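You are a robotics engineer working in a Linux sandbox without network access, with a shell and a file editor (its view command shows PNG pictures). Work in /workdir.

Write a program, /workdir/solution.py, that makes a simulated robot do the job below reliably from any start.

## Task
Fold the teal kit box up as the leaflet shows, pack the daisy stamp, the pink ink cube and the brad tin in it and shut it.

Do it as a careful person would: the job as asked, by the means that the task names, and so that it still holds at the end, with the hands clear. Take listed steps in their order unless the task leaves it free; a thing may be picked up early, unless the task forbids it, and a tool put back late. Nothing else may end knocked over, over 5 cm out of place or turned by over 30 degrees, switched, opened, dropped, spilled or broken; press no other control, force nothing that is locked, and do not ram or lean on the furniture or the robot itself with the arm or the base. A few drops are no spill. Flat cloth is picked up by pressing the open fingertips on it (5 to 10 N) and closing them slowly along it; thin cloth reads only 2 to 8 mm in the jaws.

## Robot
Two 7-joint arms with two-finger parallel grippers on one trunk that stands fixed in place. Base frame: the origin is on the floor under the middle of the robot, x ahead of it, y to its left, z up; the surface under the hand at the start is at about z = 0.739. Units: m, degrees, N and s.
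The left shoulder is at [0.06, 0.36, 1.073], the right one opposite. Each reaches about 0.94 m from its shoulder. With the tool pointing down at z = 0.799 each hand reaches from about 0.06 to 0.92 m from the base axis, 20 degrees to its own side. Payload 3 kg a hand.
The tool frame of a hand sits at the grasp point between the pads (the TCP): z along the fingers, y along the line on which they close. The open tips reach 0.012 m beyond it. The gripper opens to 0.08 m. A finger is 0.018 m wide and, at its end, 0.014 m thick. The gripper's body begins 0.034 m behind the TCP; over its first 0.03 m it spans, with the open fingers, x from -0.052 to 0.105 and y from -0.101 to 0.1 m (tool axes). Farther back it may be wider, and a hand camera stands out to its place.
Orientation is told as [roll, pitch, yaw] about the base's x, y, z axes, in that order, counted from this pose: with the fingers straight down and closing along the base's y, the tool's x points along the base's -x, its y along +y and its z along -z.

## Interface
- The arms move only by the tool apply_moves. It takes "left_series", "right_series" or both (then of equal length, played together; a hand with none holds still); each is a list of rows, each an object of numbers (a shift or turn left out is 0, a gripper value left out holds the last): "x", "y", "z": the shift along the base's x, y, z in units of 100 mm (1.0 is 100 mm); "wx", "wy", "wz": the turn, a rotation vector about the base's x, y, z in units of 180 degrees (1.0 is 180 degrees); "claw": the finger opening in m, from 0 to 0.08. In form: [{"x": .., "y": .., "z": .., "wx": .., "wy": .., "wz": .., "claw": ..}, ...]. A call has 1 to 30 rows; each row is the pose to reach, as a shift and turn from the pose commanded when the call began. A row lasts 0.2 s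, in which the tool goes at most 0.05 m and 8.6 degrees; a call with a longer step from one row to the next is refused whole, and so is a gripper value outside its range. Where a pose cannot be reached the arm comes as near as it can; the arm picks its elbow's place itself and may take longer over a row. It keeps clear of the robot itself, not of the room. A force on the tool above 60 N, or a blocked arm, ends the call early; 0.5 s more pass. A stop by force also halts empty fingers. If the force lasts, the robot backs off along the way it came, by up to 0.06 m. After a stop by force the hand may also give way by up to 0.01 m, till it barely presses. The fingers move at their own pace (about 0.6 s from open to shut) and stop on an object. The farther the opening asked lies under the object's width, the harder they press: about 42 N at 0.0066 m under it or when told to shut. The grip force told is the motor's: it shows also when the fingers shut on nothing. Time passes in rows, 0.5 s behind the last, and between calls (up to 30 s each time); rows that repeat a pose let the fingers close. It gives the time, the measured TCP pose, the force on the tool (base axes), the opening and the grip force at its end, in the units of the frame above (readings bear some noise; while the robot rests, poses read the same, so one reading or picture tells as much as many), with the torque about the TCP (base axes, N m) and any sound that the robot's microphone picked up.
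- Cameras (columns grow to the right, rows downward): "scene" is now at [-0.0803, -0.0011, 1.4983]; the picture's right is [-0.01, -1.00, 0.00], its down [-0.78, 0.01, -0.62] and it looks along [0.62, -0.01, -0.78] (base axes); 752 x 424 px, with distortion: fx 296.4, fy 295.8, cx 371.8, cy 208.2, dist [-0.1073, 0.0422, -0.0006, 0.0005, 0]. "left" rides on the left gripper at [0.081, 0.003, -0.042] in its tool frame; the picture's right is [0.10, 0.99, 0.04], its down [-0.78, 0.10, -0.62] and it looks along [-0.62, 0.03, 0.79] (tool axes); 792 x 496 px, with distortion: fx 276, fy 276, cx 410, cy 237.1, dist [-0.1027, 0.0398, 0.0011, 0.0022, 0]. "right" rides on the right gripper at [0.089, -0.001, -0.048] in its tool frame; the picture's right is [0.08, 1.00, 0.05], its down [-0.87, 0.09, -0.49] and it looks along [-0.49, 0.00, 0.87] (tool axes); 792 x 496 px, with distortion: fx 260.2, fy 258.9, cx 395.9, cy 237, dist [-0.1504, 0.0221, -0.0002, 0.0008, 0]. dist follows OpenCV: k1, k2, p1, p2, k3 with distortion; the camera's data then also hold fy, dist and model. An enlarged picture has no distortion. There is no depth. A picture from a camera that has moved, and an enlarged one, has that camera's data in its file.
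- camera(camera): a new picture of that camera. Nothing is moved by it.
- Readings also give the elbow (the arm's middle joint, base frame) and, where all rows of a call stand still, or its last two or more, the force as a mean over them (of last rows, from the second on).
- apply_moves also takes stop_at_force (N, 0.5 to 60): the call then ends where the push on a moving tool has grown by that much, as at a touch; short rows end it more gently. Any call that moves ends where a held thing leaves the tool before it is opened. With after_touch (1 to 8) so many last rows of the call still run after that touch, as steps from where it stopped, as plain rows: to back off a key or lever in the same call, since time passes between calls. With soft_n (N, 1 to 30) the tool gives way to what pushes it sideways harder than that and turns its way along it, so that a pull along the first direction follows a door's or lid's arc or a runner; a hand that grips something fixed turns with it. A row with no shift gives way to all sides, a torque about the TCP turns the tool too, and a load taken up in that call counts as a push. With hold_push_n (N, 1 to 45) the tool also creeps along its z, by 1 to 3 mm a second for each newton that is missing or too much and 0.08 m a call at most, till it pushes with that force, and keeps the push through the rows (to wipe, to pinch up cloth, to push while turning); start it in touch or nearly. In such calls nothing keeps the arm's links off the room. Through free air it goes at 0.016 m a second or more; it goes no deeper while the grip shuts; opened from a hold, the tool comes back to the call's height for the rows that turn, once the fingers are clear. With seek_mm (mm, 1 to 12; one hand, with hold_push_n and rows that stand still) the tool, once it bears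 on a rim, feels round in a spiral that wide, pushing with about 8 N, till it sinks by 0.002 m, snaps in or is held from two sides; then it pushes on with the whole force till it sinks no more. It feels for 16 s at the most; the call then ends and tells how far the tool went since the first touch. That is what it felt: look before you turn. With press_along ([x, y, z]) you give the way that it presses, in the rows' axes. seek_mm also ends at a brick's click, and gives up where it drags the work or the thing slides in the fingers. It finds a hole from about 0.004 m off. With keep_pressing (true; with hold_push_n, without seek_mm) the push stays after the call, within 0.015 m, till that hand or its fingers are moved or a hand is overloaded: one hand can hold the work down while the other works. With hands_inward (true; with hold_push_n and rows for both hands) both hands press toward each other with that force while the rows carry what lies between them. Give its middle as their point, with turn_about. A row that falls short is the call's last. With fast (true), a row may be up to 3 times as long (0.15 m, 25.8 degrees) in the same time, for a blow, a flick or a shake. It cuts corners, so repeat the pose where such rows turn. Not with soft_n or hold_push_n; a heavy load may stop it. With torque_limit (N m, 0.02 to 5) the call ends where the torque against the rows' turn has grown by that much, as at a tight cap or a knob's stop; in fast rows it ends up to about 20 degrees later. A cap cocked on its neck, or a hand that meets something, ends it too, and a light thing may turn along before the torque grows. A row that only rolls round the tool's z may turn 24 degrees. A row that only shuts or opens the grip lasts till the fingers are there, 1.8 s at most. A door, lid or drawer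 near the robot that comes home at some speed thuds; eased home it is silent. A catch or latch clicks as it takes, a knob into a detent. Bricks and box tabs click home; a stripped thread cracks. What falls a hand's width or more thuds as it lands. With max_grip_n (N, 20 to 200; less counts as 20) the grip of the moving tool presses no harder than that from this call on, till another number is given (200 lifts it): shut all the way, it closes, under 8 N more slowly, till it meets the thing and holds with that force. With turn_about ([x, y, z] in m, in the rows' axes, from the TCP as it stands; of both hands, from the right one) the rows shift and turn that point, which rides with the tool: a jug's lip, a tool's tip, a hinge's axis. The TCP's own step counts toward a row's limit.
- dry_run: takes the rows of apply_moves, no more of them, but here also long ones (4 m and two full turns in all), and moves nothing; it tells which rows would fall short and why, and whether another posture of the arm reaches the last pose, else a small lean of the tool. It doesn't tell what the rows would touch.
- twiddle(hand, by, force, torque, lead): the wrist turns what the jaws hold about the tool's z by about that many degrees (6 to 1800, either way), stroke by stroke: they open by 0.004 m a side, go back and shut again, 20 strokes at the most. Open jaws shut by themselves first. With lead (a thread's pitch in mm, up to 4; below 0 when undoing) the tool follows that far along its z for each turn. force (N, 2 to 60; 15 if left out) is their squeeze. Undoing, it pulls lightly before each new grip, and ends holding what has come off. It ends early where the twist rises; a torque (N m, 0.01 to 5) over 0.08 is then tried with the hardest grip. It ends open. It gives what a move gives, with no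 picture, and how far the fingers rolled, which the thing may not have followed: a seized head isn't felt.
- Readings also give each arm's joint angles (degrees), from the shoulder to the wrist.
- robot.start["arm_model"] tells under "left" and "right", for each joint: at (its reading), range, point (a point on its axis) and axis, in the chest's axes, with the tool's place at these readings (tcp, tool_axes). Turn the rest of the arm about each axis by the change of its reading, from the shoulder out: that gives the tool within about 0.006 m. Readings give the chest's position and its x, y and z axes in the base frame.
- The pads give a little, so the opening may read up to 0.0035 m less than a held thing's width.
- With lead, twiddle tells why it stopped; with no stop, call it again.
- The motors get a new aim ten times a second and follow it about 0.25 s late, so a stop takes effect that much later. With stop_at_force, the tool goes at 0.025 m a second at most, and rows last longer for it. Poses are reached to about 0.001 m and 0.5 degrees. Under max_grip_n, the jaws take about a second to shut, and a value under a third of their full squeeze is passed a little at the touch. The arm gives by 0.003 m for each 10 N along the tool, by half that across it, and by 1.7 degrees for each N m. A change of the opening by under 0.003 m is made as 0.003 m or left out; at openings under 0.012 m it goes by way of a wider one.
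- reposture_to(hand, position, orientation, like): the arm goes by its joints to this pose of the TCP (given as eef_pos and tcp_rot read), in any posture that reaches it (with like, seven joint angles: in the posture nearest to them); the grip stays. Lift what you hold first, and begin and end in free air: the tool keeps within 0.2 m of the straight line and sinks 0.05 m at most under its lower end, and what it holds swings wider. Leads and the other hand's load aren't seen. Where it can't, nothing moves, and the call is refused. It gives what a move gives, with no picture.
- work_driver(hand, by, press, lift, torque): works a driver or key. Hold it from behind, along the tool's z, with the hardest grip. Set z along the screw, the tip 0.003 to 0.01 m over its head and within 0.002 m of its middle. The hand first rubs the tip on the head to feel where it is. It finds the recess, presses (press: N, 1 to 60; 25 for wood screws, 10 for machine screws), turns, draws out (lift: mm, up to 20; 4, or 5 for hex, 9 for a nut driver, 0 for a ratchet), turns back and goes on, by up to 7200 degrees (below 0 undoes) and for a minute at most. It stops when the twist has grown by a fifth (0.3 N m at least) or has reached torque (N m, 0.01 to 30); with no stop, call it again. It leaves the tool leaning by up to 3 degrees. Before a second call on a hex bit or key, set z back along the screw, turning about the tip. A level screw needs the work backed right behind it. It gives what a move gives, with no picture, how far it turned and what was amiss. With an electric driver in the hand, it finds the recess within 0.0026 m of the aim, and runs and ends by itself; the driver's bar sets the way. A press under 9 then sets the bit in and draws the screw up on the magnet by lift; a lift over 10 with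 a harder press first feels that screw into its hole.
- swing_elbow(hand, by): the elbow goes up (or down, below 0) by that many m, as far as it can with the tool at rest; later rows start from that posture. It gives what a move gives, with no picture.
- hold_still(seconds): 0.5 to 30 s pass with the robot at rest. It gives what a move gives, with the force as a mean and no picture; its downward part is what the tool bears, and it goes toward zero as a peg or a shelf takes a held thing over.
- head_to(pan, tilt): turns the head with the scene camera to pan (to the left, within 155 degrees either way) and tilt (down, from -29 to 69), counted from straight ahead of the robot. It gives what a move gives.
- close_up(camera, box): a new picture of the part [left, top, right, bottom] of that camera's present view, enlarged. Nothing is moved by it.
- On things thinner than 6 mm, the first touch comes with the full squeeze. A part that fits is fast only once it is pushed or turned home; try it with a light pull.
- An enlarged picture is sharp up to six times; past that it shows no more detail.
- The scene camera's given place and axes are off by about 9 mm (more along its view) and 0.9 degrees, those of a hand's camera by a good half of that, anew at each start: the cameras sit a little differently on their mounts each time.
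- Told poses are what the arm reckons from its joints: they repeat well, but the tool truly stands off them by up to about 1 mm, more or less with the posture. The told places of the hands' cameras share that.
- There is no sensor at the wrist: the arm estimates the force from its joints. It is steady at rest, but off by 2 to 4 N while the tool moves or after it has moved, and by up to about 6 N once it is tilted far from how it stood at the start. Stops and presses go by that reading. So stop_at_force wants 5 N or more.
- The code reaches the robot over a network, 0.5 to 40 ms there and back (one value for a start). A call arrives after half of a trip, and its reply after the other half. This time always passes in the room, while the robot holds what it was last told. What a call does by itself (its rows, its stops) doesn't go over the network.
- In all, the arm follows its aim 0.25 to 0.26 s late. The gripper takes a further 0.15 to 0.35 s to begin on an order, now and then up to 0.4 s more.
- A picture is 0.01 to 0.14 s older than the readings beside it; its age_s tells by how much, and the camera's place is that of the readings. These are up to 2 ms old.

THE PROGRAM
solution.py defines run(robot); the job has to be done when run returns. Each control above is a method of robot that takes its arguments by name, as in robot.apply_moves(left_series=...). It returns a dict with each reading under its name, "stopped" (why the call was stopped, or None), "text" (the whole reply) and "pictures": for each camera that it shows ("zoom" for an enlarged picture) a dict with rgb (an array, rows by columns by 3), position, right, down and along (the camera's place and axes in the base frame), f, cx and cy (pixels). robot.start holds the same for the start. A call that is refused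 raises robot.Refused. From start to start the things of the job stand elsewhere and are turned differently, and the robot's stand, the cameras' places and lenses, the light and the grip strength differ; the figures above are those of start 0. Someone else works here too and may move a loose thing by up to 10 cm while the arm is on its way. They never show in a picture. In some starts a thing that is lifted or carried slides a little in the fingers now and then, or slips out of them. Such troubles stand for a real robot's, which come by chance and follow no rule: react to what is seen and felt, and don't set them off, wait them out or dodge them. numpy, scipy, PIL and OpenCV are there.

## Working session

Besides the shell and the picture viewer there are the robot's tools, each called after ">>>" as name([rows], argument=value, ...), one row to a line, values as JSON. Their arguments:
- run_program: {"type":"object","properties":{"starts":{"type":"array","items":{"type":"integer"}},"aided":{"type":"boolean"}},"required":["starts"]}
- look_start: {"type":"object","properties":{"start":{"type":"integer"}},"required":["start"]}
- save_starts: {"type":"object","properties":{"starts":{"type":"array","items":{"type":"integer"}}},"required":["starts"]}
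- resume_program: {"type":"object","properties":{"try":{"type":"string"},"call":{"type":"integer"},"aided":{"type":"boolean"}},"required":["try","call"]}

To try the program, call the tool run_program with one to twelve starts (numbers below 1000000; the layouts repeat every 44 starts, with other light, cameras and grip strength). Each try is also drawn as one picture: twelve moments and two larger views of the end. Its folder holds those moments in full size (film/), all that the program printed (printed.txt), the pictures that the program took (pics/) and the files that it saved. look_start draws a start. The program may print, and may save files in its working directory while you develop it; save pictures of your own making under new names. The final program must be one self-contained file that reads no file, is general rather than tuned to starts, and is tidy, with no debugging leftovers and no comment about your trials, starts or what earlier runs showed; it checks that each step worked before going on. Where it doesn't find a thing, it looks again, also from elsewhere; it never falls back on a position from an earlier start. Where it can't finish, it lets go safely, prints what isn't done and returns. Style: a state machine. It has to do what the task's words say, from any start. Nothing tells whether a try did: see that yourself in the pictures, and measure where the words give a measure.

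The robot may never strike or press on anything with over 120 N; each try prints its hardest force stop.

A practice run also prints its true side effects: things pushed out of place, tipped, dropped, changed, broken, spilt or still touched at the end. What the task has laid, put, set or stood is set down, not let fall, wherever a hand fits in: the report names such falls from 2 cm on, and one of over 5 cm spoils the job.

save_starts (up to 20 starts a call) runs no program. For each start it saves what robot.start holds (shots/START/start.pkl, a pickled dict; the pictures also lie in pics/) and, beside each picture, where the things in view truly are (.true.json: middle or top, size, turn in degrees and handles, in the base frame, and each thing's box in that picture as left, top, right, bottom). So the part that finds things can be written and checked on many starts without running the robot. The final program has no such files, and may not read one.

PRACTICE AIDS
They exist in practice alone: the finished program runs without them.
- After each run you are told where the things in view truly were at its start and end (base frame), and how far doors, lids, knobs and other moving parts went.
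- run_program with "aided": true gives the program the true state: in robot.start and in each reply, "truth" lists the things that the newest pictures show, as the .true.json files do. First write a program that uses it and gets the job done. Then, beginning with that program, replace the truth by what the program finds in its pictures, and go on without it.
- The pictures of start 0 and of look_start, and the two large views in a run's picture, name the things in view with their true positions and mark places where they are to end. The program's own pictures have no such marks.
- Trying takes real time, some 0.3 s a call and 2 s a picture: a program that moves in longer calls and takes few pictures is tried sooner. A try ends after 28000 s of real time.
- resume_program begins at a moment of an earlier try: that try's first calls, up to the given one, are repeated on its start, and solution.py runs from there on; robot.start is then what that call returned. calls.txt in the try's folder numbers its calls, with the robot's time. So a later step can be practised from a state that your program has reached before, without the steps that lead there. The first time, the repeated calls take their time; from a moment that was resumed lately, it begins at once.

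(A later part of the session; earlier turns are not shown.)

```bash
cd /workdir && cat src/g_bench.py src/j_run.py
```

```text
# ---------------------------------------------------------------------------------------------- the workbench

ROUGH_TABLE_HEIGHT = 739.0
TRAVEL_HEIGHT = 215.0
HEAD_PANS, HEAD_TILT = (-10, -22, 2), 52
WHEN_LOCKED = {"top": 86, "inner": 94, "left side": 89, "right side": 89, **dict.fromkeys(FRONT_EARS, 90)}


class Bench:
    """Keeps track of the box and moves the hands about it. Poses are given in the box frame."""

    def __init__(self, robot):
        self.arms = Arms(robot)
        self.mounts = {camera: np.zeros(6) for camera in ("scene", *SIDE)}
        self.box, self.doubted = flat_blank(500, 0, ROUGH_TABLE_HEIGHT, 0), flat_blank(0, 0, 0, 0)
        self.table = self.overview = None
        self.head_pans = itertools.cycle(HEAD_PANS)
        self.goods, self.packed = {}, set()

    @property
    def locked(self):
        return self.arms.clicks >= 2

    def world(self, pose):
        return compose(box_frame(self.box), pose)

    def local(self, pose):
        origin, axes = box_frame(self.box)
        return (pose[0] - origin) @ axes, axes.T @ pose[1]

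    def go(self, hand, path, gap=None, **options):
        path = path if isinstance(path, list) else [path]
        return self.arms.move({hand: [self.world(pose) for pose in path]}, {hand: gap}, **options)

    def approach(self, hand, pose, gap, work=()):
        """Comes down to the pose from high on the hand's own side, in a posture that suits the work."""
        poses = [self.world(each) for each in (pose, *work)]
        self.arms.take_posture(hand, self.above(hand, poses[0]), [*poses, self.above(hand, poses[-1])])
        try:
            self.go(hand, pose, gap)
        except OutOfReach:
            self.arms.take_posture(hand, poses[0], poses[1:], NEAR_POSTURE)

    def above(self, hand, pose):
        (x, y, z), axes = pose
        return self.roomy(hand, np.array([x, y - 55 * SIDE[hand], max(z, self.box["z"] + TRAVEL_HEIGHT)]), axes)

    def roomy(self, hand, place, axes):
        """The pose in free air, moved away from the wall and from the hand's own shoulder where these are near."""
        place = place + [0, max(170 - self.arms.off_wall(place), 0), 0]
        ahead, aside, _ = place - 200 * axes[:, 2] - self.arms.shoulder[hand]
        return place + [max(np.sqrt(max(360**2 - aside**2, 0)) - ahead, 0), 0, 0], axes

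    def rise(self, *hands):
        """Lifts the hands straight up and then aside; an arm that runs out of reach goes on by its joints."""
        paths = {}
        for hand in hands:
            self.arms.swept.pop(hand, None)
            pose = self.arms.pose(hand)
            way = self.box["z"] + TRAVEL_HEIGHT - pose[0][2]
            if way > 10:
                paths[hand] = [shifted(pose, way / 2 * UP), self.above(hand, pose)]
        try:
            self.arms.move(paths)
        except OutOfReach:
            for hand, path in paths.items():
                with contextlib.suppress(OutOfReach):
                    self.arms.move({hand: path})
                self.arms.take_posture(hand, path[-1], within=NEAR_POSTURE)

    def release(self, hand):
        """Sets down what the hand holds, opens it and draws it away."""
        (place, axes), gap = self.arms.pose(hand), self.arms.gap(hand)
        if self.arms.reading[f"{hand}_grip_force"] > 8 and gap > 1:
            if 25 < gap < 56:
                self.arms.lower(hand, (np.append(place[:2], self.box["z"] + 16), axes))
            self.arms.grip(hand, min(gap + 14, 80))
        if place[2] < self.box["z"] + 180:
            with contextlib.suppress(OutOfReach):
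                self.arms.move({hand: shifted(self.arms.pose(hand), 25 * (UP - axes[:, 2]))}, step=8)

    def let_go(self):
        """Frees both hands. One that pins the card down goes last, unless it is in the other's way."""
        hands = sorted(SIDE, key=lambda hand: self.arms.force(hand)[2])
        try:
            self.release(hands[0])
            self.release(hands[1])
        except Setback:
            self.release(hands[1])
            self.rise(hands[1])
            self.release(hands[0])
        self.rise(*SIDE)

    def park(self, *hands):
        self.rise(*hands)
        for hand in hands:
            place = np.array([480, -450 * SIDE[hand], self.box["z"] + 280])
            self.arms.take_posture(hand, (place, tool(-130 * SIDE[hand])))

    def feel(self, hand, pose, leeway=3):
        """How much higher than the pose the hand meets something firm."""
        self.go(hand, shifted(pose, leeway * UP), step=25)
        for depth in range(6 - leeway, 7 + leeway, 3):
            self.go(hand, shifted(pose, -depth * UP), step=1)
            height = self.arms.pose(hand)[0][2] - self.world(pose)[0][2]
            if height + depth > 1.8 and self.arms.force(hand)[2] > 4:
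                return height
        raise Setback(f"the {hand} hand felt nothing under it")

    def hold(self, hand, spot, axes, gap, force=28):
        """Pins the card down at the spot; the push stays until the hand moves again."""
        pose = put_corner(np.add(spot, (0, 0, 7)), axes, -UP)
        self.approach(hand, shifted(pose, 75 * UP), gap, [pose])
        self.go(hand, [shifted(pose, -depth * UP) for depth in range(6)], step=25)
        self.arms.press(hand, force, rows=5)
        if self.arms.pose(hand)[0][2] < self.world(pose)[0][2] - 8:
            raise Setback(f"the {hand} hand missed what it was to hold")

    def view(self, camera):
        return View(camera, self.arms.call("camera", camera=camera)["pictures"][camera], self.mounts[camera])

    def close_up(self, points):
        pixels = self.overview.project(points)
        frame = np.clip([pixels.min(0) - 22, pixels.max(0) + 22], 0, self.overview.size - 1).astype(int)
        reply = self.arms.call("close_up", camera="scene", box=frame.ravel().tolist())
        return View("scene", reply["pictures"]["zoom"], self.mounts["scene"])

    def view_all_round(self, twist=0, height=240):
        """Pictures of the box from the head and from both hands, which stand back on opposite sides of it."""
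        corners = np.concatenate(panel_corners(self.box))
        middle = (corners.min(0) + corners.max(0)) / 2
        self.rise(*SIDE)
        aside = {}
        for hand in sorted(SIDE, key=lambda h: SIDE[h] * (middle - self.arms.pose(h)[0])[1]):
            camera = twist - 90 * SIDE[hand]
            x, y, _ = middle + (height - 20) * heading(camera)
            place = np.array([np.clip(x, 360, 660), y, self.box["z"] + height])
            aside[hand] = self.roomy(hand, place - [0, 110 * SIDE[hand], 0], tool(camera))
            self.arms.take_posture(hand, self.roomy(hand, place, tool(camera)), [aside[hand]])
        self.arms.move(dict(self.arms.aim), dict.fromkeys(SIDE, 80))
        self.arms.wait(0.5)
        views = [self.close_up(corners), self.view("left"), self.view("right")]
        self.arms.move(aside)
        return views

    def survey(self, *creases):
        """Measures where the box is and how far the creases are folded."""
        if self.locked:
            self.box.update(WHEN_LOCKED)
        hidden = FRONT_EARS * int(self.box["front"] > 25) + ("top",) * self.locked
        creases = tuple(name for name in creases if name not in hidden)
        for doubtful in ((), REAR, ("front", *REAR)):
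            views = self.view_all_round()
            box = measure_box(views, self.box, tuple(dict.fromkeys(creases + doubtful)))
            if overlap(views, box) > 0.8 and edge_support(views, box) > 0.55:
                self.box = box
                return
            self.box = search_box(self.view("scene"), box)
        raise Setback("the box is not to be made out")

    def glance(self, hand):
        """Checks from where the hand hovers that the box is still in its place, and follows a small shift.

        A place that was doubted before has since been borne out by a survey.
        """
        self.arms.wait(0.5)
        views = [self.view(hand)]
        box = fit_edges(views, self.box, spans=(14, 7, 4), slack=0.1)
        if edge_support(views, box) > 0.25:
            self.box = box if apart(box, self.box) > 5 else self.box
        elif apart(self.box, self.doubted) > 6:
            self.doubted = dict(self.box)
            raise Setback("the box seems to have been moved")

    def look_round(self):
        """Finds the blank and the table, feels its height and calibrates the cameras on the blank's outline."""
        self.park(*SIDE)
        self.arms.call("head_to", pan=next(self.head_pans), tilt=HEAD_TILT)
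        self.arms.wait(0.5)
        self.overview = self.view("scene")
        self.box = search_box(self.overview, self.box)
        if overlap([self.overview], self.box) < 0.7:
            raise Setback("the flat box is not in sight")
        middle = put((0, 0, 2 * HALF_CARD), tool(-120 - self.box["yaw"]))
        self.approach("right", shifted(middle, 80 * UP), 0)
        self.box["z"] += self.feel("right", middle, leeway=25)
        views = [view for place in ((45, 215), (-45, 215), (0, 260)) for view in self.view_all_round(*place)]
        box = fit_silhouette([view for view in views if view.camera in SIDE], self.box)
        fit_edges([view for view in views if view.camera == "scene"], box, (), self.mounts, spans=(90, 60, 40))
        box = fit_edges(views, box, mounts=self.mounts, spans=(20, 12, 6, 3))
        if min(edge_support([view], box) for view in views) < 0.4:
            raise Setback("the pictures of the flat box do not agree")
        self.box = box
        self.overview.remount(self.mounts["scene"])
        self.table = Table(self.overview, search_box(self.overview, box))
        self.arms.wall = self.table.wall

    def way_to(self, site):
        return self.table.way_to(site, {**self.box, "tipped": False}, self.arms.shoulder)

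    def slide_blank(self, site):
        """Slides the flat blank to the site under the fingertips of both hands, a part of a turn at a time."""
        for _ in range(6):
            places = self.way_to(site)
            if len(places) == 1:
                return
            places = places[np.abs(places[:, 2] - places[0, 2]) < 60]
            across = -90 - (places[0, 2] + places[-1, 2]) / 2
            grips = {hand: put_corner(100 * s * heading(across) + 2 * UP, tool(across + 90 - 90 * s, 6), -UP)
                     for hand, s in SIDE.items()}
            for hand, pose in grips.items():
                self.approach(hand, shifted(pose, 70 * UP), 0, self.carried(pose, places))
            self.glance("left")
            for height, step in ((9, 25), (0, 2)):
                self.arms.move({hand: self.world(shifted(grips[hand], height * UP)) for hand in SIDE}, step=step)
            self.steer(grips, places, step=3)
            self.survey()
        raise Setback("the blank would not slide into place")

    def moved(self, pose, place):
        """Where a pose comes to be when the box is taken to the place."""
        return self.local(compose(box_frame({**self.box, **dict(zip(PLACE, place))}), pose))

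    def carried(self, pose, places):
        """A few of the poses that it passes when the box is taken along the places."""
        return [self.moved(pose, places[i]) for i in np.linspace(0, len(places) - 1, 5).astype(int)]

    def steer(self, grips, places, step=40):
        """Takes the box along the places with the hands that are on it."""
        if len(places) > 1:
            paths = {hand: [self.world(self.moved(pose, place)) for place in places] for hand, pose in grips.items()}
            self.arms.move(paths, step=step)
            self.box.update(zip(PLACE, places[-1]))

    def pinch(self, grasp, work=()):
        """The right hand takes a wall of the box between its fingers."""
        self.park("left")
        self.approach("right", shifted(grasp, -105 * grasp[1][:, 2]), 40, [grasp, *work])
        self.glance("right")
        self.go("right", grasp, step=15)
        self.arms.grip("right", 0)
        if not 0.8 < self.arms.gap("right") < 14:
            raise Setback("the fingers missed the wall")

    def unpinch(self, grasp):
        self.arms.grip("right", 40)
        self.go("right", shifted(grasp, -60 * grasp[1][:, 2]), step=20)

    def drag_to(self, site):
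        """Takes the half-folded box to the site by its right side, unless that comes too near the shoulder."""
        places = self.way_to(site)
        if len(places) > 1:
            s = 1 if np.abs(placed([(86.5, 0)], places) - flat(self.arms.shoulder["right"])).min() > 410 else -1
            side = np.array([s * 86.5, 0, HALF_CARD]), ry(s * (90 - self.box[f"{HAND[s]} side"]))
            grasp = compose(side, (34 * UP, tool(90)))
            self.pinch(grasp, self.carried(grasp, places))
            self.steer({"right": grasp}, places)
            self.unpinch(grasp)
            self.survey()


# ---------------------------------------------------------------------------------------------- the state machine

Step = namedtuple("Step", "action creases reached")
MOST_TRIES, MOST_SETBACKS = 6, 25
NO_WAY_BACK = ("turn the left ears in", "raise the back wall", "pack the daisy stamp")


def steps_of(job):
    """The steps in the leaflet's order: what is done, which creases are then measured, and when to go on."""
    def folding(action, least, *creases, also=()):
        return Step(action, creases + also, lambda: min(job.box[name] for name in creases) > least)

    def lifted():
        return job.box["front"] > 25 or on_inner_wall(job.box["front"], job.box["top"], 50)[2] > 9

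    def upright():
        return not job.box["tipped"] and abs(wrap(job.box["yaw"] - PACK_SITE.yaws[1])) < 25

    def shut():
        return job.box["back"] > 82 and job.box["back"] + job.box["lid"] > 174 and job.box["flap"] > 60

    return {
        "find the box": Step(job.look_round, (), lambda: job.table is not None),
        **{f"raise the {hand} side": folding(partial(job.raise_side, hand), 74, f"{hand} side") for hand in SIDE},
        **{f"turn the {hand} ears in": folding(partial(job.turn_ears, hand), 79, f"{hand} front ear",
                                               f"{hand} back ear", also=(f"{hand} side",)) for hand in SIDE},
        "lift the front edge": Step(job.lift_front, ("front", "top"), lifted),
        "lock the front wall": Step(job.lock_front, ("front", "top", *BACK_EARS),
                                    lambda: job.locked and job.box["front"] > 75),
        "raise the back wall": Step(job.raise_back, REAR,
                                    lambda: job.box["back"] > 25 and (job.box["tipped"] or job.box["flap"] > 30)),
        **{f"fold the {hand} wing": folding(partial(job.fold_wing, hand), 84, f"{hand} wing", also=REAR)
           for hand in SIDE},
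        "fold the flap": folding(job.fold_flap, 30, "flap", also=REAR),
        "set the tray upright": Step(job.set_upright, REAR, upright),
        **{f"pack the {name}": Step(partial(job.pack, name), (), lambda name=name: name in job.packed)
           for name in GOODS},
        "shut the lid": Step(job.shut, (*REAR, "flap"), shut),
    }


def run(robot):
    """Goes round the states act, check and choose; a setback leads by way of let go back to check."""
    job, tries, setbacks = Job(robot), Counter(), 0
    steps = steps_of(job)
    undone, state = list(steps), "act"
    while state != "end":
        try:
            if state == "act":
                tries[undone[0]] += 1
                if undone[0] in NO_WAY_BACK:
                    steps = dict(itertools.dropwhile(lambda step: step[0] != undone[0], steps.items()))
                steps[undone[0]].action()
                state = "check"
            elif state == "let go":
                job.let_go()
                state = "check" if job.table else "choose"
            elif state == "check":
                job.survey(*steps[undone[0]].creases)
                state = "choose"
            elif state == "choose":
                undone = [name for name, step in steps.items() if not step.reached()]
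                state = "act" if undone and tries[undone[0]] < MOST_TRIES else "stand back"
            else:
                job.let_go()
                job.park(*SIDE)
                state = "end"
        except (Setback, ValueError, cv2.error) as setback:
            print(f"Setback in the state {state}: {setback}")
            setbacks += 1
            state = "end" if state == "stand back" else "let go" if setbacks < MOST_SETBACKS else "stand back"
    print(f"Not done: {', '.join(undone)}." if undone else "The box is folded, packed and shut.")
```

```bash
cd /workdir && cat src/h_job.py src/i_pack.py
```

```text
# ---------------------------------------------------------------------------------------------- folding

SIDES_SITE = Site((-120, -100, -80), {hand: [(s * 130, 190), (s * 190, 0), (s * 74, -118)] for hand, s in SIDE.items()},
                  FLOOR + mirrored([(165, 0), (100, 230)]), mirrored([(175, 0)]))
FRONT_SITE = Site((-200, -175, -145), {"left": [(-52, -220), (-105, -110), (-52, -57)], "right": [(0, 180), (115, 0)]},
                  FLOOR + [(0, 140), (-52, -200)], [(-52, -210), (-52, -245)])
BACK_SITE = Site((-150, -135, -110), {"right": [(0, -68), (0, 300)]}, FLOOR + [(0, 200)], [(0, 400)])
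LID_SITE = Site((-130, -105, -60), {"left": [(-80, 200), (-170, 212)], "right": [(170, 212), (45, 350), (0, -68)]},
                mirrored([(150, 212), (45, 320), (60, 0)]), mirrored([(162, 212), (45, 335)]) + [(45, 385)])
PACK_SITE = Site((-195, -183, -180), {"left": mirrored([(55, 0)]), "right": [(55, 300), (55, 200)]},
                 mirrored([(110, -100), (110, 100)]), [(0, 470), (0, -100)])
SPREAD = 34.0


def rising(angle):
    """The way that starts along the box's y and is turned up by the angle."""
    return np.array([0, cosd(angle), sind(angle)])


def front_grasp(tilt=0.0):
    """The grasp on the front wall while the tray is tilted back about the back wall's crease."""
    return compose(pivot(BACK_HINGE, rx(-tilt)), (np.array([0, FRONT_Y, 30.0]), tool(0)))


def front_finger(point, lean=0.0, aside=0.0, inner=False):
    """Puts the outer or the inner edge of the left hand's leading fingertip at a point, in line with the left tab."""
    axes = rx(lean) @ tool(180, aside)
    edge = (-SPREAD / 2 if inner else SPREAD / 2 + FINGER) * np.sign(axes[1, 1])
    return put(np.add(point, (-52, 0, 0)), axes, (5 * (aside > 0), edge, TIP))


def on_inner_wall(front, top, far, off=HALF_CARD):
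    """A point on the outside of the inner wall, with the front wall and the wall's top folded by these angles."""
    return (np.array([0, -71.6, HALF_CARD]) + 49.1 * rising(180 - front) + 6.7 * rising(180 - front - top / 2)
            + far * rising(180 - front - top) + off * rising(270 - front - top))


def on_lid(slope):
    """The open right hand pushes the lid, which rises at the slope; at last its rear finger backs the back wall."""
    wall = np.interp(slope, [30, 45, 90, 125], [30, 40, 70, 90])
    far = np.interp(slope, [90, 128, 152, 180], [122, 85, 70, 73])
    point = BACK_HINGE + WALL * rising(wall) + far * rising(slope) + HALF_CARD * rising(slope - 90)
    if slope < 152:
        lean = np.interp(slope, [40, 90, 128, 152], [25, 42, 42, 38])
    else:
        lean = np.degrees(np.arccos(min((73.6 - point[1]) / 80, 0.96)))
    return put(point, rx(-lean) @ tool(0), (0, np.interp(180 - slope - lean, [-6, 6], [40, 40 + FINGER]), TIP))


def on_flap(slope, fold):
    """The left fingertips on the outside of the flap, folded that far under the lid."""
    point = BACK_HINGE + WALL * UP + LID * rising(slope) + 28 * rising(slope + fold) + 5.5 * rising(slope + fold - 90)
    return put_corner(np.maximum(point, (0, -np.inf, 66)), tool(90, -58), (0, 1, 0))


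class Folder(Bench):
    """The folds of the leaflet."""

    def catch_edge(self, hand, beside):
        """Sets the back of a finger firmly against a flat edge; beside gives its pose by distance and height."""
        self.go(hand, [beside(7, 40), beside(7, 4)], step=25)
        self.go(hand, [beside(5, 0.3), beside(-7, 0.3)], step=1.3)
        if length(self.arms.force(hand)[:2]) < 5:
            raise Setback("the finger did not catch the edge of the card")

    def crease(self, hand, name, along, top, holder, sideways=False):
        """Folds a panel up from the table to the top angle and holds it there, so that the crease sets.

        The back of a finger first catches the panel's edge and lifts it; the finger then goes under it and pushes.
        """
        panel = PANELS[name]
        out = np.cross(UP, np.append(panel.axis, 0))
        hinge = np.append(panel.hinge, 0) + along * np.abs(np.append(panel.axis, 0))
        width = ((panel.outline - hinge) @ out).max()

        def back(far, height, lean=0.0):
            axes = turn(lean * np.cross(UP, out)) @ tool(0 if sideways else -90)
            return put_back(hinge + far * out + height * UP, axes, -out)

        def tip(far, height, lean=12.0):
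            if sideways:
                return back(far, height, 0.8 * lean)
            return put_corner(hinge + far * out + height * UP, tool(bearing(out), lean), -out)

        def arc(angle, far, off):
            return far * cosd(angle) + off * sind(angle), HALF_CARD + far * sind(angle) - off * cosd(angle)

        def lifting(angle, short):
            return back(*arc(angle, width - short, 1.2), np.interp(angle, [0, 25, 70], [0, 3, 15]))

        def pushing(angle):
            lean, depth = np.interp(angle, [90, 130], [12, 26]), np.interp(angle, [50, 100], [8, 11])
            far, height = np.add(arc(angle, width, HALF_CARD), arc(max(angle, 90 - lean), -depth, rounding))
            return tip(far, max(height - HALF_CARD, rounding + 3.5), lean)

        rounding, other = 0 if sideways else 4, HAND[-SIDE[hand]]
        self.arms.reserve(other, [self.world(put(*holder[:2]))])
        self.approach(hand, back(width + 8, 75), 0, [back(width, 0), tip(width, 8), pushing(top), tip(45, 75)])
        self.glance(hand)
        hinge = hinge + UP * self.feel(hand, back(width + 8, 0))
        self.go(hand, back(width + (8 if sideways else 30), 75))
        self.hold(other, *holder)
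        self.box["lid"] = 0
        self.glance(hand)
        if self.box[name] < 22:
            self.catch_edge(hand, lambda off, height: back(width + off, height))
            self.go(hand, [lifting(min(angle, 60), 8.5) for angle in (2, 4, 7, *range(10, 86, 5))])
            self.go(hand, [lifting(48, 6), lifting(36, 2), lifting(28, -4), back(width + 10, 16)])
        self.go(hand, [tip(width + 10, 16), tip(width + 10, rounding + 6), tip(width + 10, rounding + 4)])
        self.go(hand, [tip(width + 5, rounding + 3.5), *map(pushing, np.linspace(18, top, 22))])
        self.arms.wait(8)
        self.go(hand, [*map(pushing, np.linspace(top, 0.45 * top, 10)), tip(45, 75)])
        self.box[name] = 0.6 * top

    def raise_side(self, hand):
        s = SIDE[hand]
        if max(self.box["left side"], self.box["right side"]) < 10:
            self.slide_blank(SIDES_SITE)
        self.crease(hand, f"{hand} side", 0, 138, ((-25 * s, 0, 3), tool(90 + 90 * s, 10), 60))

    def turn_ears(self, hand):
        """Takes each ear of a side between the fingers and turns it far enough round to spring back square."""
        s, ends = SIDE[hand], {-1: f"{hand} front ear", 1: f"{hand} back ear"}
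        lean = 90 - self.box[f"{hand} side"]

        def fork(e, angle, up=0):
            axes = ry(s * np.interp(angle, [0, 70, 140], [lean, 5, 0])) @ rz(s * e * angle)
            fingers = tool(90 - 90 * s - 90 * s * e, np.interp(angle, [20, 70], [10, 0]) * (e < 0))
            return compose((np.array([s * 86.5, e * 68.2, HALF_CARD]), axes), (np.array([0, e * 44, 40 + up]), fingers))

        if abs(wrap(self.box["yaw"] - SIDES_SITE.yaws[1])) > 35:
            self.drag_to(SIDES_SITE)
        self.hold(HAND[-s], (-96 * s, 190, 3), tool(90 + 90 * s, 16), 56, 24)
        for e, name in ends.items():
            start = self.box[name]
            if start < 82:
                self.rise(hand)
                self.approach(hand, fork(e, start, 45), 36, [fork(e, 75), fork(e, 150)])
                self.glance(hand)
                self.go(hand, fork(e, start), step=20)
                self.arms.grip(hand, 5)
                self.go(hand, [fork(e, angle) for angle in np.linspace(start, 150, 24)])
                self.arms.wait(9)
                self.go(hand, [fork(e, angle) for angle in np.linspace(150, 88, 10)])
                self.arms.grip(hand, 30)
                self.go(hand, fork(e, 88, 50))
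                self.box[name] = 88

    def lift_front(self):
        """Bends the far end of the front wall up from the table, so that a finger gets under it."""
        def lifting(front, far):
            return front_finger(on_inner_wall(front, min(20, 2 * front), far, 1.2) + ground * UP, front / 8)

        self.drag_to(FRONT_SITE)
        self.approach("left", front_finger((0, -186, 75)), SPREAD, [front_finger((0, -186, 0))])
        self.glance("left")
        ground = self.feel("left", front_finger((0, -186, 0)))
        self.go("left", front_finger((0, -186, 75)))
        self.hold("right", (0, 135, 3), tool(90, 12), 80)
        self.glance("left")
        self.catch_edge("left", lambda off, height: front_finger((0, -178 - off, ground + height)))
        self.go("left", [lifting(min(front, 30), 42) for front in (0.6, 1.4, *np.arange(2.5, 43, 2.5))])
        self.go("left", [lifting(22, 45), lifting(15, 50), lifting(12, 56), front_finger((0, -188, 25))])
        self.box.update({"front": 2, "top": 9})

    def lock_front(self):
        """Raises the front wall, rolls it over the ears and presses its tabs into the slots.

        Meanwhile the right hand bears on the back ears and draws them together, which brings the sides upright.
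        """
        def astride(y, height):
            return put((-50, y, height), tool(180))

        def rolling(front, top, off=HALF_CARD):
            lean = np.clip((front + top - 140) / 3, 0, 15)
            return front_finger(on_inner_wall(front, top, max(42 - 0.15 * front, 36.5), off), max(lean, 3), lean)

        if self.locked:
            self.arms.clicks = self.box["inner"] = 0
            self.survey("front", "top")
        self.drag_to(FRONT_SITE)
        start, rolled = self.box["front"], self.box["top"] + 12
        inside = [front_finger((0, -74, height), 15, 15, inner=True) for height in (36, 14)]
        self.approach("left", front_finger((0, -188, 75)), SPREAD, [inside[-1], astride(-61, 10)])
        self.glance("left")
        self.hold("right", (0, 77, RIM - 1), tool(90, 10), 80, 20)
        self.arms.press("right", 28, gap=72, rows=6)
        if start < 25:
            self.go("left", [front_finger((0, *yz)) for yz in ((-188, 25), (-188, 8), (-185, 5), (-174, 5))], step=25)
            self.go("left", [rolling(a, max(min(25, 2 * a), 5 + a / 2)) for a in np.linspace(4, 90, 20)])
        else:
            self.go("left", [rolling(start, rolled, off) for off in (40, 15)], step=25)
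            self.go("left", [rolling(a, max(rolled, 5 + a / 2)) for a in np.linspace(start, 90, 12)])
        self.go("left", [rolling(90, max(a, rolled)) for a in range(55, 96, 5)])
        self.go("left", inside, step=2)
        self.rise("right")
        self.go("left", astride(-74 + SPREAD / 2, 18), step=3, swing=4)
        self.go("left", astride(-61, 18), 25)
        self.go("left", astride(-61, 10), step=2)
        for height in (10, 3, 10, 3):
            self.go("left", astride(-66, height), 0, step=1)
            self.arms.grip("left", 0)
            if self.arms.gap("left") < 6:
                raise Setback("the front wall did not come up with the finger")
            if self.arms.gap("left") < 11:
                self.arms.grip("left", 0, force=20)
                for force in (18, 31, 43):
                    if not self.locked:
                        self.arms.press("left", force, rows=7, keep=False)
                self.go("left", astride(-66, 8), step=3)
            self.arms.grip("left", 24)
            if self.locked:
                self.arms.press("left", 30, rows=15, keep=False)
                self.box["front"] = 90
                return
        self.go("left", astride(-50, 25), 60, step=3)
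        raise Setback("the tabs did not click into their slots")

    def tilt_tray(self, start, end):
        self.go("right", [shifted(front_grasp(tilt), -0.7 * sind(tilt) * UP) for tilt in np.linspace(start, end, 18)])

    def raise_back(self):
        """Creases the back wall by standing the tray on it, and leaves the tray tilted, with the lid on the table."""
        places = self.way_to(BACK_SITE)
        self.pinch(front_grasp(), [self.moved(front_grasp(tilt), places[-1]) for tilt in (0, 45, 88)])
        self.steer({"right": front_grasp()}, places)
        self.tilt_tray(0, 88)
        self.arms.wait(8)
        self.tilt_tray(88, 0)
        self.box["back"] = 44
        self.steer({"right": front_grasp()}, self.way_to(LID_SITE))
        self.tilt_tray(0, 44)
        self.box["tipped"] = True
        self.unpinch(front_grasp(44))

    def fold_wing(self, hand):
        s = SIDE[hand]
        self.crease(hand, f"{hand} wing", 212, 153, ((-35 * s, 200, 3), tool(90 + 90 * s, 12), 20))

    def fold_flap(self):
        self.crease("right", "flap", 48, 104, ((-40, 205, 3), tool(180, 12), 20), sideways=True)

    def set_upright(self):
        tilt = self.box["back"] * self.box["tipped"]
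        places = self.way_to(PACK_SITE)
        self.pinch(front_grasp(tilt), self.carried(front_grasp(), places))
        self.tilt_tray(tilt, 0)
        self.box["tipped"] = False
        self.steer({"right": front_grasp()}, places)
        self.unpinch(front_grasp())

    def shut(self):
        """The left hand holds the tray and then tucks the flap in while the right hand brings the lid down."""
        def over_front(y, height):
            return put_corner((0, y, height), tool(90, -58), -UP)

        start, fold = self.box["back"] + self.box["lid"] - 8, min(self.box["flap"], 54) - 16
        self.hold("left", (0, FRONT_Y, RIM), tool(90, -58), 40, 18)
        self.approach("right", shifted(on_lid(start), (0, 35, 60)), 80, [on_lid(slope) for slope in (90, 150, 180)])
        self.go("right", [shifted(on_lid(start), (0, 35, 0)), on_lid(start)], step=20)
        self.go("right", [on_lid(slope) for slope in np.linspace(start, 128, 16)])
        self.go("right", [on_lid(slope) for slope in np.linspace(128, 151, 12)])
        self.go("left", over_front(FRONT_Y, 64), step=3)
        self.go("left", [over_front(-125, 64), shifted(on_flap(151, fold), (0, -45, 8))], step=15)
        self.go("left", [on_flap(151, angle) for angle in np.linspace(fold, 108, 12)], step=6)
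        self.arms.move({"right": [self.world(on_lid(slope)) for slope in (153, 156, 159)],
                        "left": [self.world(on_flap(slope, 108)) for slope in (153, 156, 159)]})
        if self.go("right", [on_lid(slope) for slope in (161, 164, 167, 170)], guard=18):
            self.go("right", on_lid(145), step=5)
            raise Setback("the flap did not go in")
        self.go("left", shifted(on_flap(159, 108), (0, -40, 10)))
        self.go("right", [on_lid(slope) for slope in np.linspace(170, 181, 7)], guard=25)
        self.arms.wait(8)
        self.go("right", shifted(on_lid(180), (0, 15, 80)), step=20)
        self.box.update({"back": 90, "lid": 90, "flap": 90, "left wing": 90, "right wing": 90})


# ---------------------------------------------------------------------------------------------- packing

Grasp = namedtuple("Grasp", "hand pose width outline")
TRAY = oblong(173, 137)
GRIP_HEIGHT, CARRY_LIFT, HOVER_LIFT, PLAY = 20.5, 57.0, 70.0, 14.0
LEAST_REACH = 315.0


class Job(Folder):
    """Adds the packing to the folds. The left hand packs all that does not lie too near its own shoulder."""

    def off_tray(self, points):
        return outside_by(flat(points), TRAY @ rz(self.box["yaw"]).T + box_frame(self.box)[0])

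    def ground(self, place):
        """The point of the table, the board or the tray's floor under the place."""
        rise = BOARD_HEIGHT * (outside_by(flat(place), self.table.board) < 0) + 3 * (self.off_tray(place) < 0)
        return np.append(place[:2], self.box["z"] + rise)

    def look_for(self, name):
        """Looks down on the board, and from there on toward the box, until the good shows; notes all it sees."""
        board, box = self.ground(self.table.board.mean(0)), box_frame(self.box)[0]
        self.goods.pop(name, None)
        self.rise("left")
        for share, camera in ((0, 90), (0.4, 20), (0.9, 90), (-0.3, 45), (0, 135), (1.3, 45)):
            spot = board + share * (box - board)
            self.arms.take_posture("left", self.roomy("left", *put(spot + 260 * UP, tool(camera, -27), (81, 0, -42))))
            self.arms.grip("left", 80)
            view = self.view("left")
            seen = {each: find_good(view, each, spot, 230) for each in GOODS if each not in self.packed}
            self.goods.update({each: found for each, found in seen.items() if found.score > 0.2})
            if name in self.goods:
                return
        raise Setback(f"the {name} is not in sight")

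    def room(self, name, grasp, pose):
        """The room round the open fingers and the good between them if the grasp stood at the pose."""
        def pads(thick):
            pad = around(oblong(18, thick), 4) + [0, (grasp.width + PLAY + thick) / 2, 0]
            return np.r_[pad, -pad, around(grasp.outline, 5)] @ pose[1].T + pose[0]

        others = [outside_by(flat(pads(FINGER)), found.corners) for each, found in self.goods.items() if each != name]
        return np.concatenate([np.abs(self.off_tray(pads(26))) - 3, *others]).min()

    def slot(self, name, grasp):
        """The pose that sets the good down in the tray, with room round it and near its own slot."""
        axes = tool(self.box["yaw"] + 180 * (grasp.pose[1][0, 0] > 0))
        spots = sorted(itertools.product(range(-60, 61, 4), range(-16, 17, 8)),
                       key=lambda spot: np.hypot(spot[0] - GOODS[name].slot, spot[1]))
        poses = [(self.world((np.append(spot, 3 + GRIP_HEIGHT), axes))[0], axes) for spot in spots]
        return max(poses, key=lambda pose: min(round(self.room(name, grasp, pose)), 4))

    def grasp(self, hand, name, camera):
        found, axes = self.goods[name], tool(camera)
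        outline = (found.corners - found.place) @ axes
        return Grasp(hand, (self.ground(found.place) + GRIP_HEIGHT * UP, axes), np.ptp(outline[:, 1]), outline)

    def choose_grasp(self, hand, name):
        def merit(grasp):
            body = np.array([(0, 105, 0), (0, -105, 0), (110, 0, 0)]) @ grasp.pose[1].T + grasp.pose[0]
            room = min(self.room(name, grasp._replace(outline=grasp.outline / 9), grasp.pose),
                       inside_by(flat(body), [self.table.leaflet]).min())
            home = box_frame(self.box)[0], tool(self.box["yaw"] + 180 * (grasp.pose[1][0, 0] > 0))
            ease = self.arms.best_posture(hand, [shifted(pose, HOVER_LIFT * UP) for pose in (grasp.pose, home)])[0]
            return 3 * min(room, 8) + min(ease, 10) + ease / 10 + grasp.width / 4

        turns = range(0, 360, 90 if GOODS[name].turns > 1 else 20)
        return max((self.grasp(hand, name, self.goods[name].yaw + angle) for angle in turns), key=merit)

    def check_below(self, hand, name, place):
        """Finds the good exactly from where the hand hovers over it."""
        self.arms.wait(0.5)
        self.goods[name] = find_good(self.view(hand), name, self.ground(place), 14)
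        if self.goods[name].score < 0.2:
            raise Setback(f"the {name} is not under the hand")

    def pick(self, hand, name):
        grasp = self.choose_grasp(hand, name)
        hover, home = (self.local(shifted(pose, HOVER_LIFT * UP)) for pose in (grasp.pose, self.slot(name, grasp)))
        self.approach(hand, hover, 80, [home])
        self.check_below(hand, name, grasp.pose[0])
        camera = bearing(grasp.pose[1][:, 0])
        grasp = self.grasp(hand, name, camera + wrap(4 * (self.goods[name].yaw - camera)) / 4 * (GOODS[name].turns > 1))
        self.arms.move({hand: shifted(grasp.pose, 22 * UP)}, {hand: grasp.width + PLAY}, step=15)
        if self.arms.lower(hand, grasp.pose) > 4:
            raise Setback(f"the fingers met something on their way to the {name}")
        self.arms.grip(hand, 0)
        if not -14 < self.arms.gap(hand) - grasp.width < 2:
            raise Setback(f"the fingers did not close squarely on the {name}")
        return grasp

    def set_down(self, name, grasp, pose):
        """Carries the good over the pose and lowers it until it stands. Tells whether it stood where it should."""
        hand = grasp.hand
        self.arms.move({hand: [shifted(end, (self.box["z"] + 3 + GRIP_HEIGHT + CARRY_LIFT - end[0][2]) * UP)
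                               for end in (self.arms.pose(hand), pose)]}, step=30)
        above = self.arms.gap(hand) > 15 and self.arms.lower(hand, shifted(pose, -3 * UP))
        if self.arms.gap(hand) < 15:
            raise Setback(f"the {name} slipped out of the fingers")
        if above > 13:
            return False
        self.arms.grip(hand, grasp.width + PLAY - 3)
        self.arms.move({hand: shifted(pose, HOVER_LIFT * UP)}, step=15)
        return True

    def pack(self, name):
        self.park("right")
        self.look_for(name)
        hand = "left"
        if abs(flat(self.goods[name].place - self.arms.shoulder[hand])) < LEAST_REACH:
            self.park(hand)
            hand = "right"
        grasp = self.pick(hand, name)
        slot = self.slot(name, grasp)
        if not self.set_down(name, grasp, slot):
            self.set_down(name, grasp, grasp.pose)
            raise Setback(f"something is in the way of the {name}")
        self.arms.grip(hand, 80)
        self.check_below(hand, name, slot[0])
        self.packed.add(name)
```

```bash
cd /workdir && cat dev/hook.py; python3 - <<'E'
import glob,re,random
used={int(re.search(r'start(\d+)',d).group(1)) for d in glob.glob('runs/*_start*')}
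random.seed(66)
out=[]
for L in [9,15,16,18,19,20,21,22,23,28,31,33,37,41]:
    while True:
        n=L+44*random.randrange(1000,22000)
        if n not in used: break
    out.append((L,n))
print(out)
E
```

```text
# ---- dev hook
import pickle, base64, traceback, time
SH={'right side':'RS','left side':'LS','right front ear':'RFE','left front ear':'LFE','right back ear':'RBE','left back ear':'LBE','front':'FW','top':'WT','inner':'IW','back':'BW','lid':'LID','right wing':'RW','left wing':'LW','flap':'FL'}
TN={**{k:k for k in SH},'front':'front wall','top':'wall top','inner':'inner wall','back':'back wall','right wing':'right lid wing','left wing':'left lid wing','flap':'lid flap'}
class Quit(BaseException): pass
def say(*a,f='log.txt'): open(f,'a').write(' '.join(str(x) for x in a)+'\n')
def fv(v,d=1): return '('+','.join(f'{x:.{d}f}' for x in v)+')'
class Spy:
    def __init__(s,r):
        s._r=r; s.start=r.start; s.Refused=r.Refused; s.n=0; s.T={}; s.A={}; s.job=None; s.bx=''; s.take(r.start); s.k=0
    def take(s,r):
        for t in r.get('truth') or []:
            o=s.T.get(t['name']); s.T[t['name']]=t
            if o and t['name'] in GOODS and (length(np.subtract(o['centre'],t['centre']))>.003 or abs(o['tilt']-t['tilt'])>3):
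                d=np.subtract(t['centre'],r.get('left_eef_pos',[0,0,0]))*1000
                say(s.n,' ',t['name'],fv(np.array(t['centre'])*1000,0),t['yaw'],f"t{t['tilt']}",'rel',fv(d,0),f='trace.txt' if length(d)<25 else 'log.txt')
    def true(s):
        b=s.T.get('teal kit box')
        if not b: return None
        B=flat_blank(b['centre'][0]*1000,b['centre'][1]*1000,s.job.box['z'],b['yaw'])
        for k in SH:
            if 'teal kit box '+TN[k] in s.T: B[k]=s.T['teal kit box '+TN[k]]['now']
        if b['tilt']>4:
            B['tipped']=True; d=rz(B['yaw'])@[0,71.6*(1-cosd(b['tilt'])),0]; B['x']-=d[0]; B['y']-=d[1]
        return B
    def err(s):
        B=s.true(); b=s.job.box
        return np.r_[(rz(-b['yaw'])@[B['x']-b['x'],B['y']-b['y'],0])[:2],wrap(B['yaw']-b['yaw'])]
    def __getattr__(s,name):
        f=getattr(s._r,name)
        def call(**k):
            r=f(**k); s.n+=1; s.take(r)
            if name in('camera','close_up') or not s.job: return r
            st=[x for x in traceback.extract_stack() if x.name in vars(Job) or x.name in vars(Folder) or x.name in ('look_round','slide_blank','survey')]
            hs=[h for h in SIDE if h+'_series' in k or k.get('hand')==h] or [h for h in SIDE if r[h+'_eef_pos'][2]<.9]
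            o,B=box_frame(s.job.box); tb=s.true(); a=bx=''
            if tb:
                A={v:round(tb[k]) for k,v in SH.items()}; a=' '.join(f'{k}={v}' for k,v in A.items() if abs(s.A.get(k,0)-v)>1)
                s.A.update({k:v for k,v in A.items() if abs(s.A.get(k,0)-v)>1}); bx='box'+fv(s.err(),0).replace('-0','0')+(f" t{s.T['teal kit box']['tilt']}" if s.T['teal kit box']['tilt'] else '')
                if bx==s.bx: bx=''
                else: s.bx=bx
            snd=[l[:150] for l in r['text'].split('\n') if any(w in l for w in ('heard','short'))]
            say(s.n,*[r[h+'_joint angles'] for h in SIDE],k.get('like',''),f='joints.txt')
            say(s.n,f'{st[-1].name[:6]}:{st[-1].lineno}' if st else '',name[:4] if name!='apply_moves' else 'P' if 'hold_push_n' in k else '',
                *[h[0].upper()+fv(B.T@(np.array(r[h+'_eef_pos'])*1000-o))+'F'+fv(B.T@r[h+'_ft_force'],0)+f"g{r[h+'_finger_gap']*1000:.0f}" for h in hs],'|',a,bx,(r['stopped'] or '')[:100],snd or '',f='trace.txt')
            return r
        return call
_run,_states,_init,_survey,_glance,_all=run,steps_of,Bench.__init__,Bench.survey,Bench.glance,Bench.view_all_round
_View=View.__init__
def _view(s,camera,picture,mount): _View(s,camera,picture,mount); s.picture={**picture,'rgb':cv2.imencode('.png',np.asarray(picture['rgb'],np.uint8))[1]}
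View.__init__=_view
def keep(tag,job,views,**k):
    spy.k+=1; pickle.dump(dict(pics=[(v.camera,v.picture) for v in views],mounts=job.mounts,box=dict(job.box),true=spy.true(),T=spy.T,**k),open(f'{tag}_{spy.n:03d}.pkl','wb'))
def init(s,robot):
    _init(s,robot); spy.job=s
    if BLOB:
        d=pickle.loads(base64.b64decode(BLOB)); spy.n=d.pop('n'); s.arms.clicks=d.pop('clicks',2*d.pop('locked',0)); s.arms.aim=d.pop('aim'); t=d.pop('table'); d.pop('wall',0); s.arms.wall=t['wall']; d['goods']={k:Found(*v) for k,v in d['goods'].items()}
        s.table=Table.__new__(Table); vars(s.table).update(t); vars(s).update(d); s.overview=s.view('scene')
def report(s,tag,creases=()):
    B=spy.true(); b=s.box
    say(f'#{spy.n}',tag,fv([b[k] for k in PLACE],0) if tag!='glance' else '','err'+fv(spy.err()) if B else '',*[f"{SH[k]}={b[k]:.0f}"+(f"/{B[k]:.0f}" if B else '') for k in SH if k in creases or B and tag!='glance' and abs(B[k]-b[k])>6],f='log.txt' if tag!='glance' or B and np.abs(spy.err()).max()>2.5 else 'trace.txt')
    if B and OPT.get('cheat') and tag!='glance':
        if np.abs(spy.err()).max()>4 or B['tipped']!=b['tipped']: say('  CHEAT place'); b.update({k:B[k] for k in PLACE+('tipped',)})
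        for k in SH:
            if abs(B[k]-b[k])>6: say('  CHEAT',k); b[k]=B[k]
def survey(s,*creases):
    spy.creases=creases
    try: _survey(s,*creases)
    except Setback as e:
        say('survey failed',e)
        if not OPT.get('cheat') or 'made out' not in str(e): raise
    report(s,'survey',creases)
def allround(s,*a):
    V=_all(s,*a); keep('cal' if a else 'sv',s,V,creases=vars(spy).get('creases',())); return V
_bview=Bench.view
def bview(s,camera): spy.view=_bview(s,camera); return spy.view
def glance(s,hand):
    b=dict(s.box)
    try: _glance(s,hand)
    finally: keep('gl',s,[spy.view],before=b)
    report(s,'glance')
_find=find_good
def find_good(view,name,near,reach):
    f=_find(view,name,near,reach); t=spy.T.get(name); keep('gd',spy.job,[view],near=near,reach=reach); k=GOODS[name].turns
    say(f'#{spy.n} find',name,reach,f'{f.score:.2f}',*([fv(f.place[:2]-1000*np.array(t['centre'][:2])),round((f.yaw-t['yaw']+k/2)%k-k/2)] if t else [fv(f.place,0)]),f='trace.txt'); return f
Bench.__init__,Bench.survey,Bench.glance,Bench.view_all_round,Bench.view=init,survey,glance,allround,bview
def steps_of(job):
    def wrapd(name,action):
        def f():
            if name==OPT.get('until'): raise Quit()
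            say(f"#{spy.n} {job.arms.reading['clock']:.0f}s == {name}"); say('==',name,f='trace.txt')
            if job.table:
                d={k:v for k,v in vars(job).items() if k not in('arms','overview')}
                d['goods']={k:tuple(v) for k,v in job.goods.items()}
                d.update(n=spy.n,clicks=job.arms.clicks,aim=job.arms.aim,table={k:v for k,v in vars(job.table).items() if k not in('view','grid','rgb','off_blank')})
                say(f'{spy.n}|{name}|'+base64.b64encode(pickle.dumps(d)).decode(),f='states.txt')
            try: return action()
            except Setback as e:
                say(f'#{spy.n} SETBACK',e,[f'{x.name}:{x.lineno}' for x in traceback.extract_tb(e.__traceback__)][1:4])
                if OPT.get('strict'): raise Quit()
                raise
        return f
    return {n:s._replace(action=wrapd(n,s.action)) for n,s in _states(job).items()}
def run(robot):
    global spy
    spy=Spy(robot)
    try: _run(spy)
    except Quit: pass
    except Exception: say(traceback.format_exc())
    B=spy.true(); say(f"#{spy.n} END {spy.job.arms.reading['clock']:.0f}s",*([f'{v}={B[k]:.0f}' for k,v in SH.items()] if B else []))
_go=Bench.go
def go(s,hand,path,gap=None,**k):
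    _go(s,hand,path,gap,**k); fr=traceback.extract_stack()[-2]; T=OPT.get('trip',{}); key=round(spy.start['left_eef_pos'][0],4)
    if key in T and T[key] and T[key][0]==fr.lineno: T[key].pop(0); raise Setback('TRIPPED')
Bench.go=go
if OPT.get('extra'): exec(OPT['extra'])
if BLOB: Bench.look_round=lambda s:None
[(9, 146089), (15, 493827), (16, 670576), (18, 399054), (19, 686595), (20, 467960), (21, 413225), (22, 852038), (23, 181259), (28, 757576), (31, 309615), (33, 719565), (37, 797449), (41, 228489)]
```

```bash
cd /workdir && cp -r src bak/src066 && cp solution.py bak/solution066.py && tail -3 solution.py
```

```text
            setbacks += 1
            state = "end" if state == "stand back" else "let go" if setbacks < MOST_SETBACKS else "stand back"
    print(f"Not done: {', '.join(undone)}." if undone else "The box is folded, packed and shut.")
```

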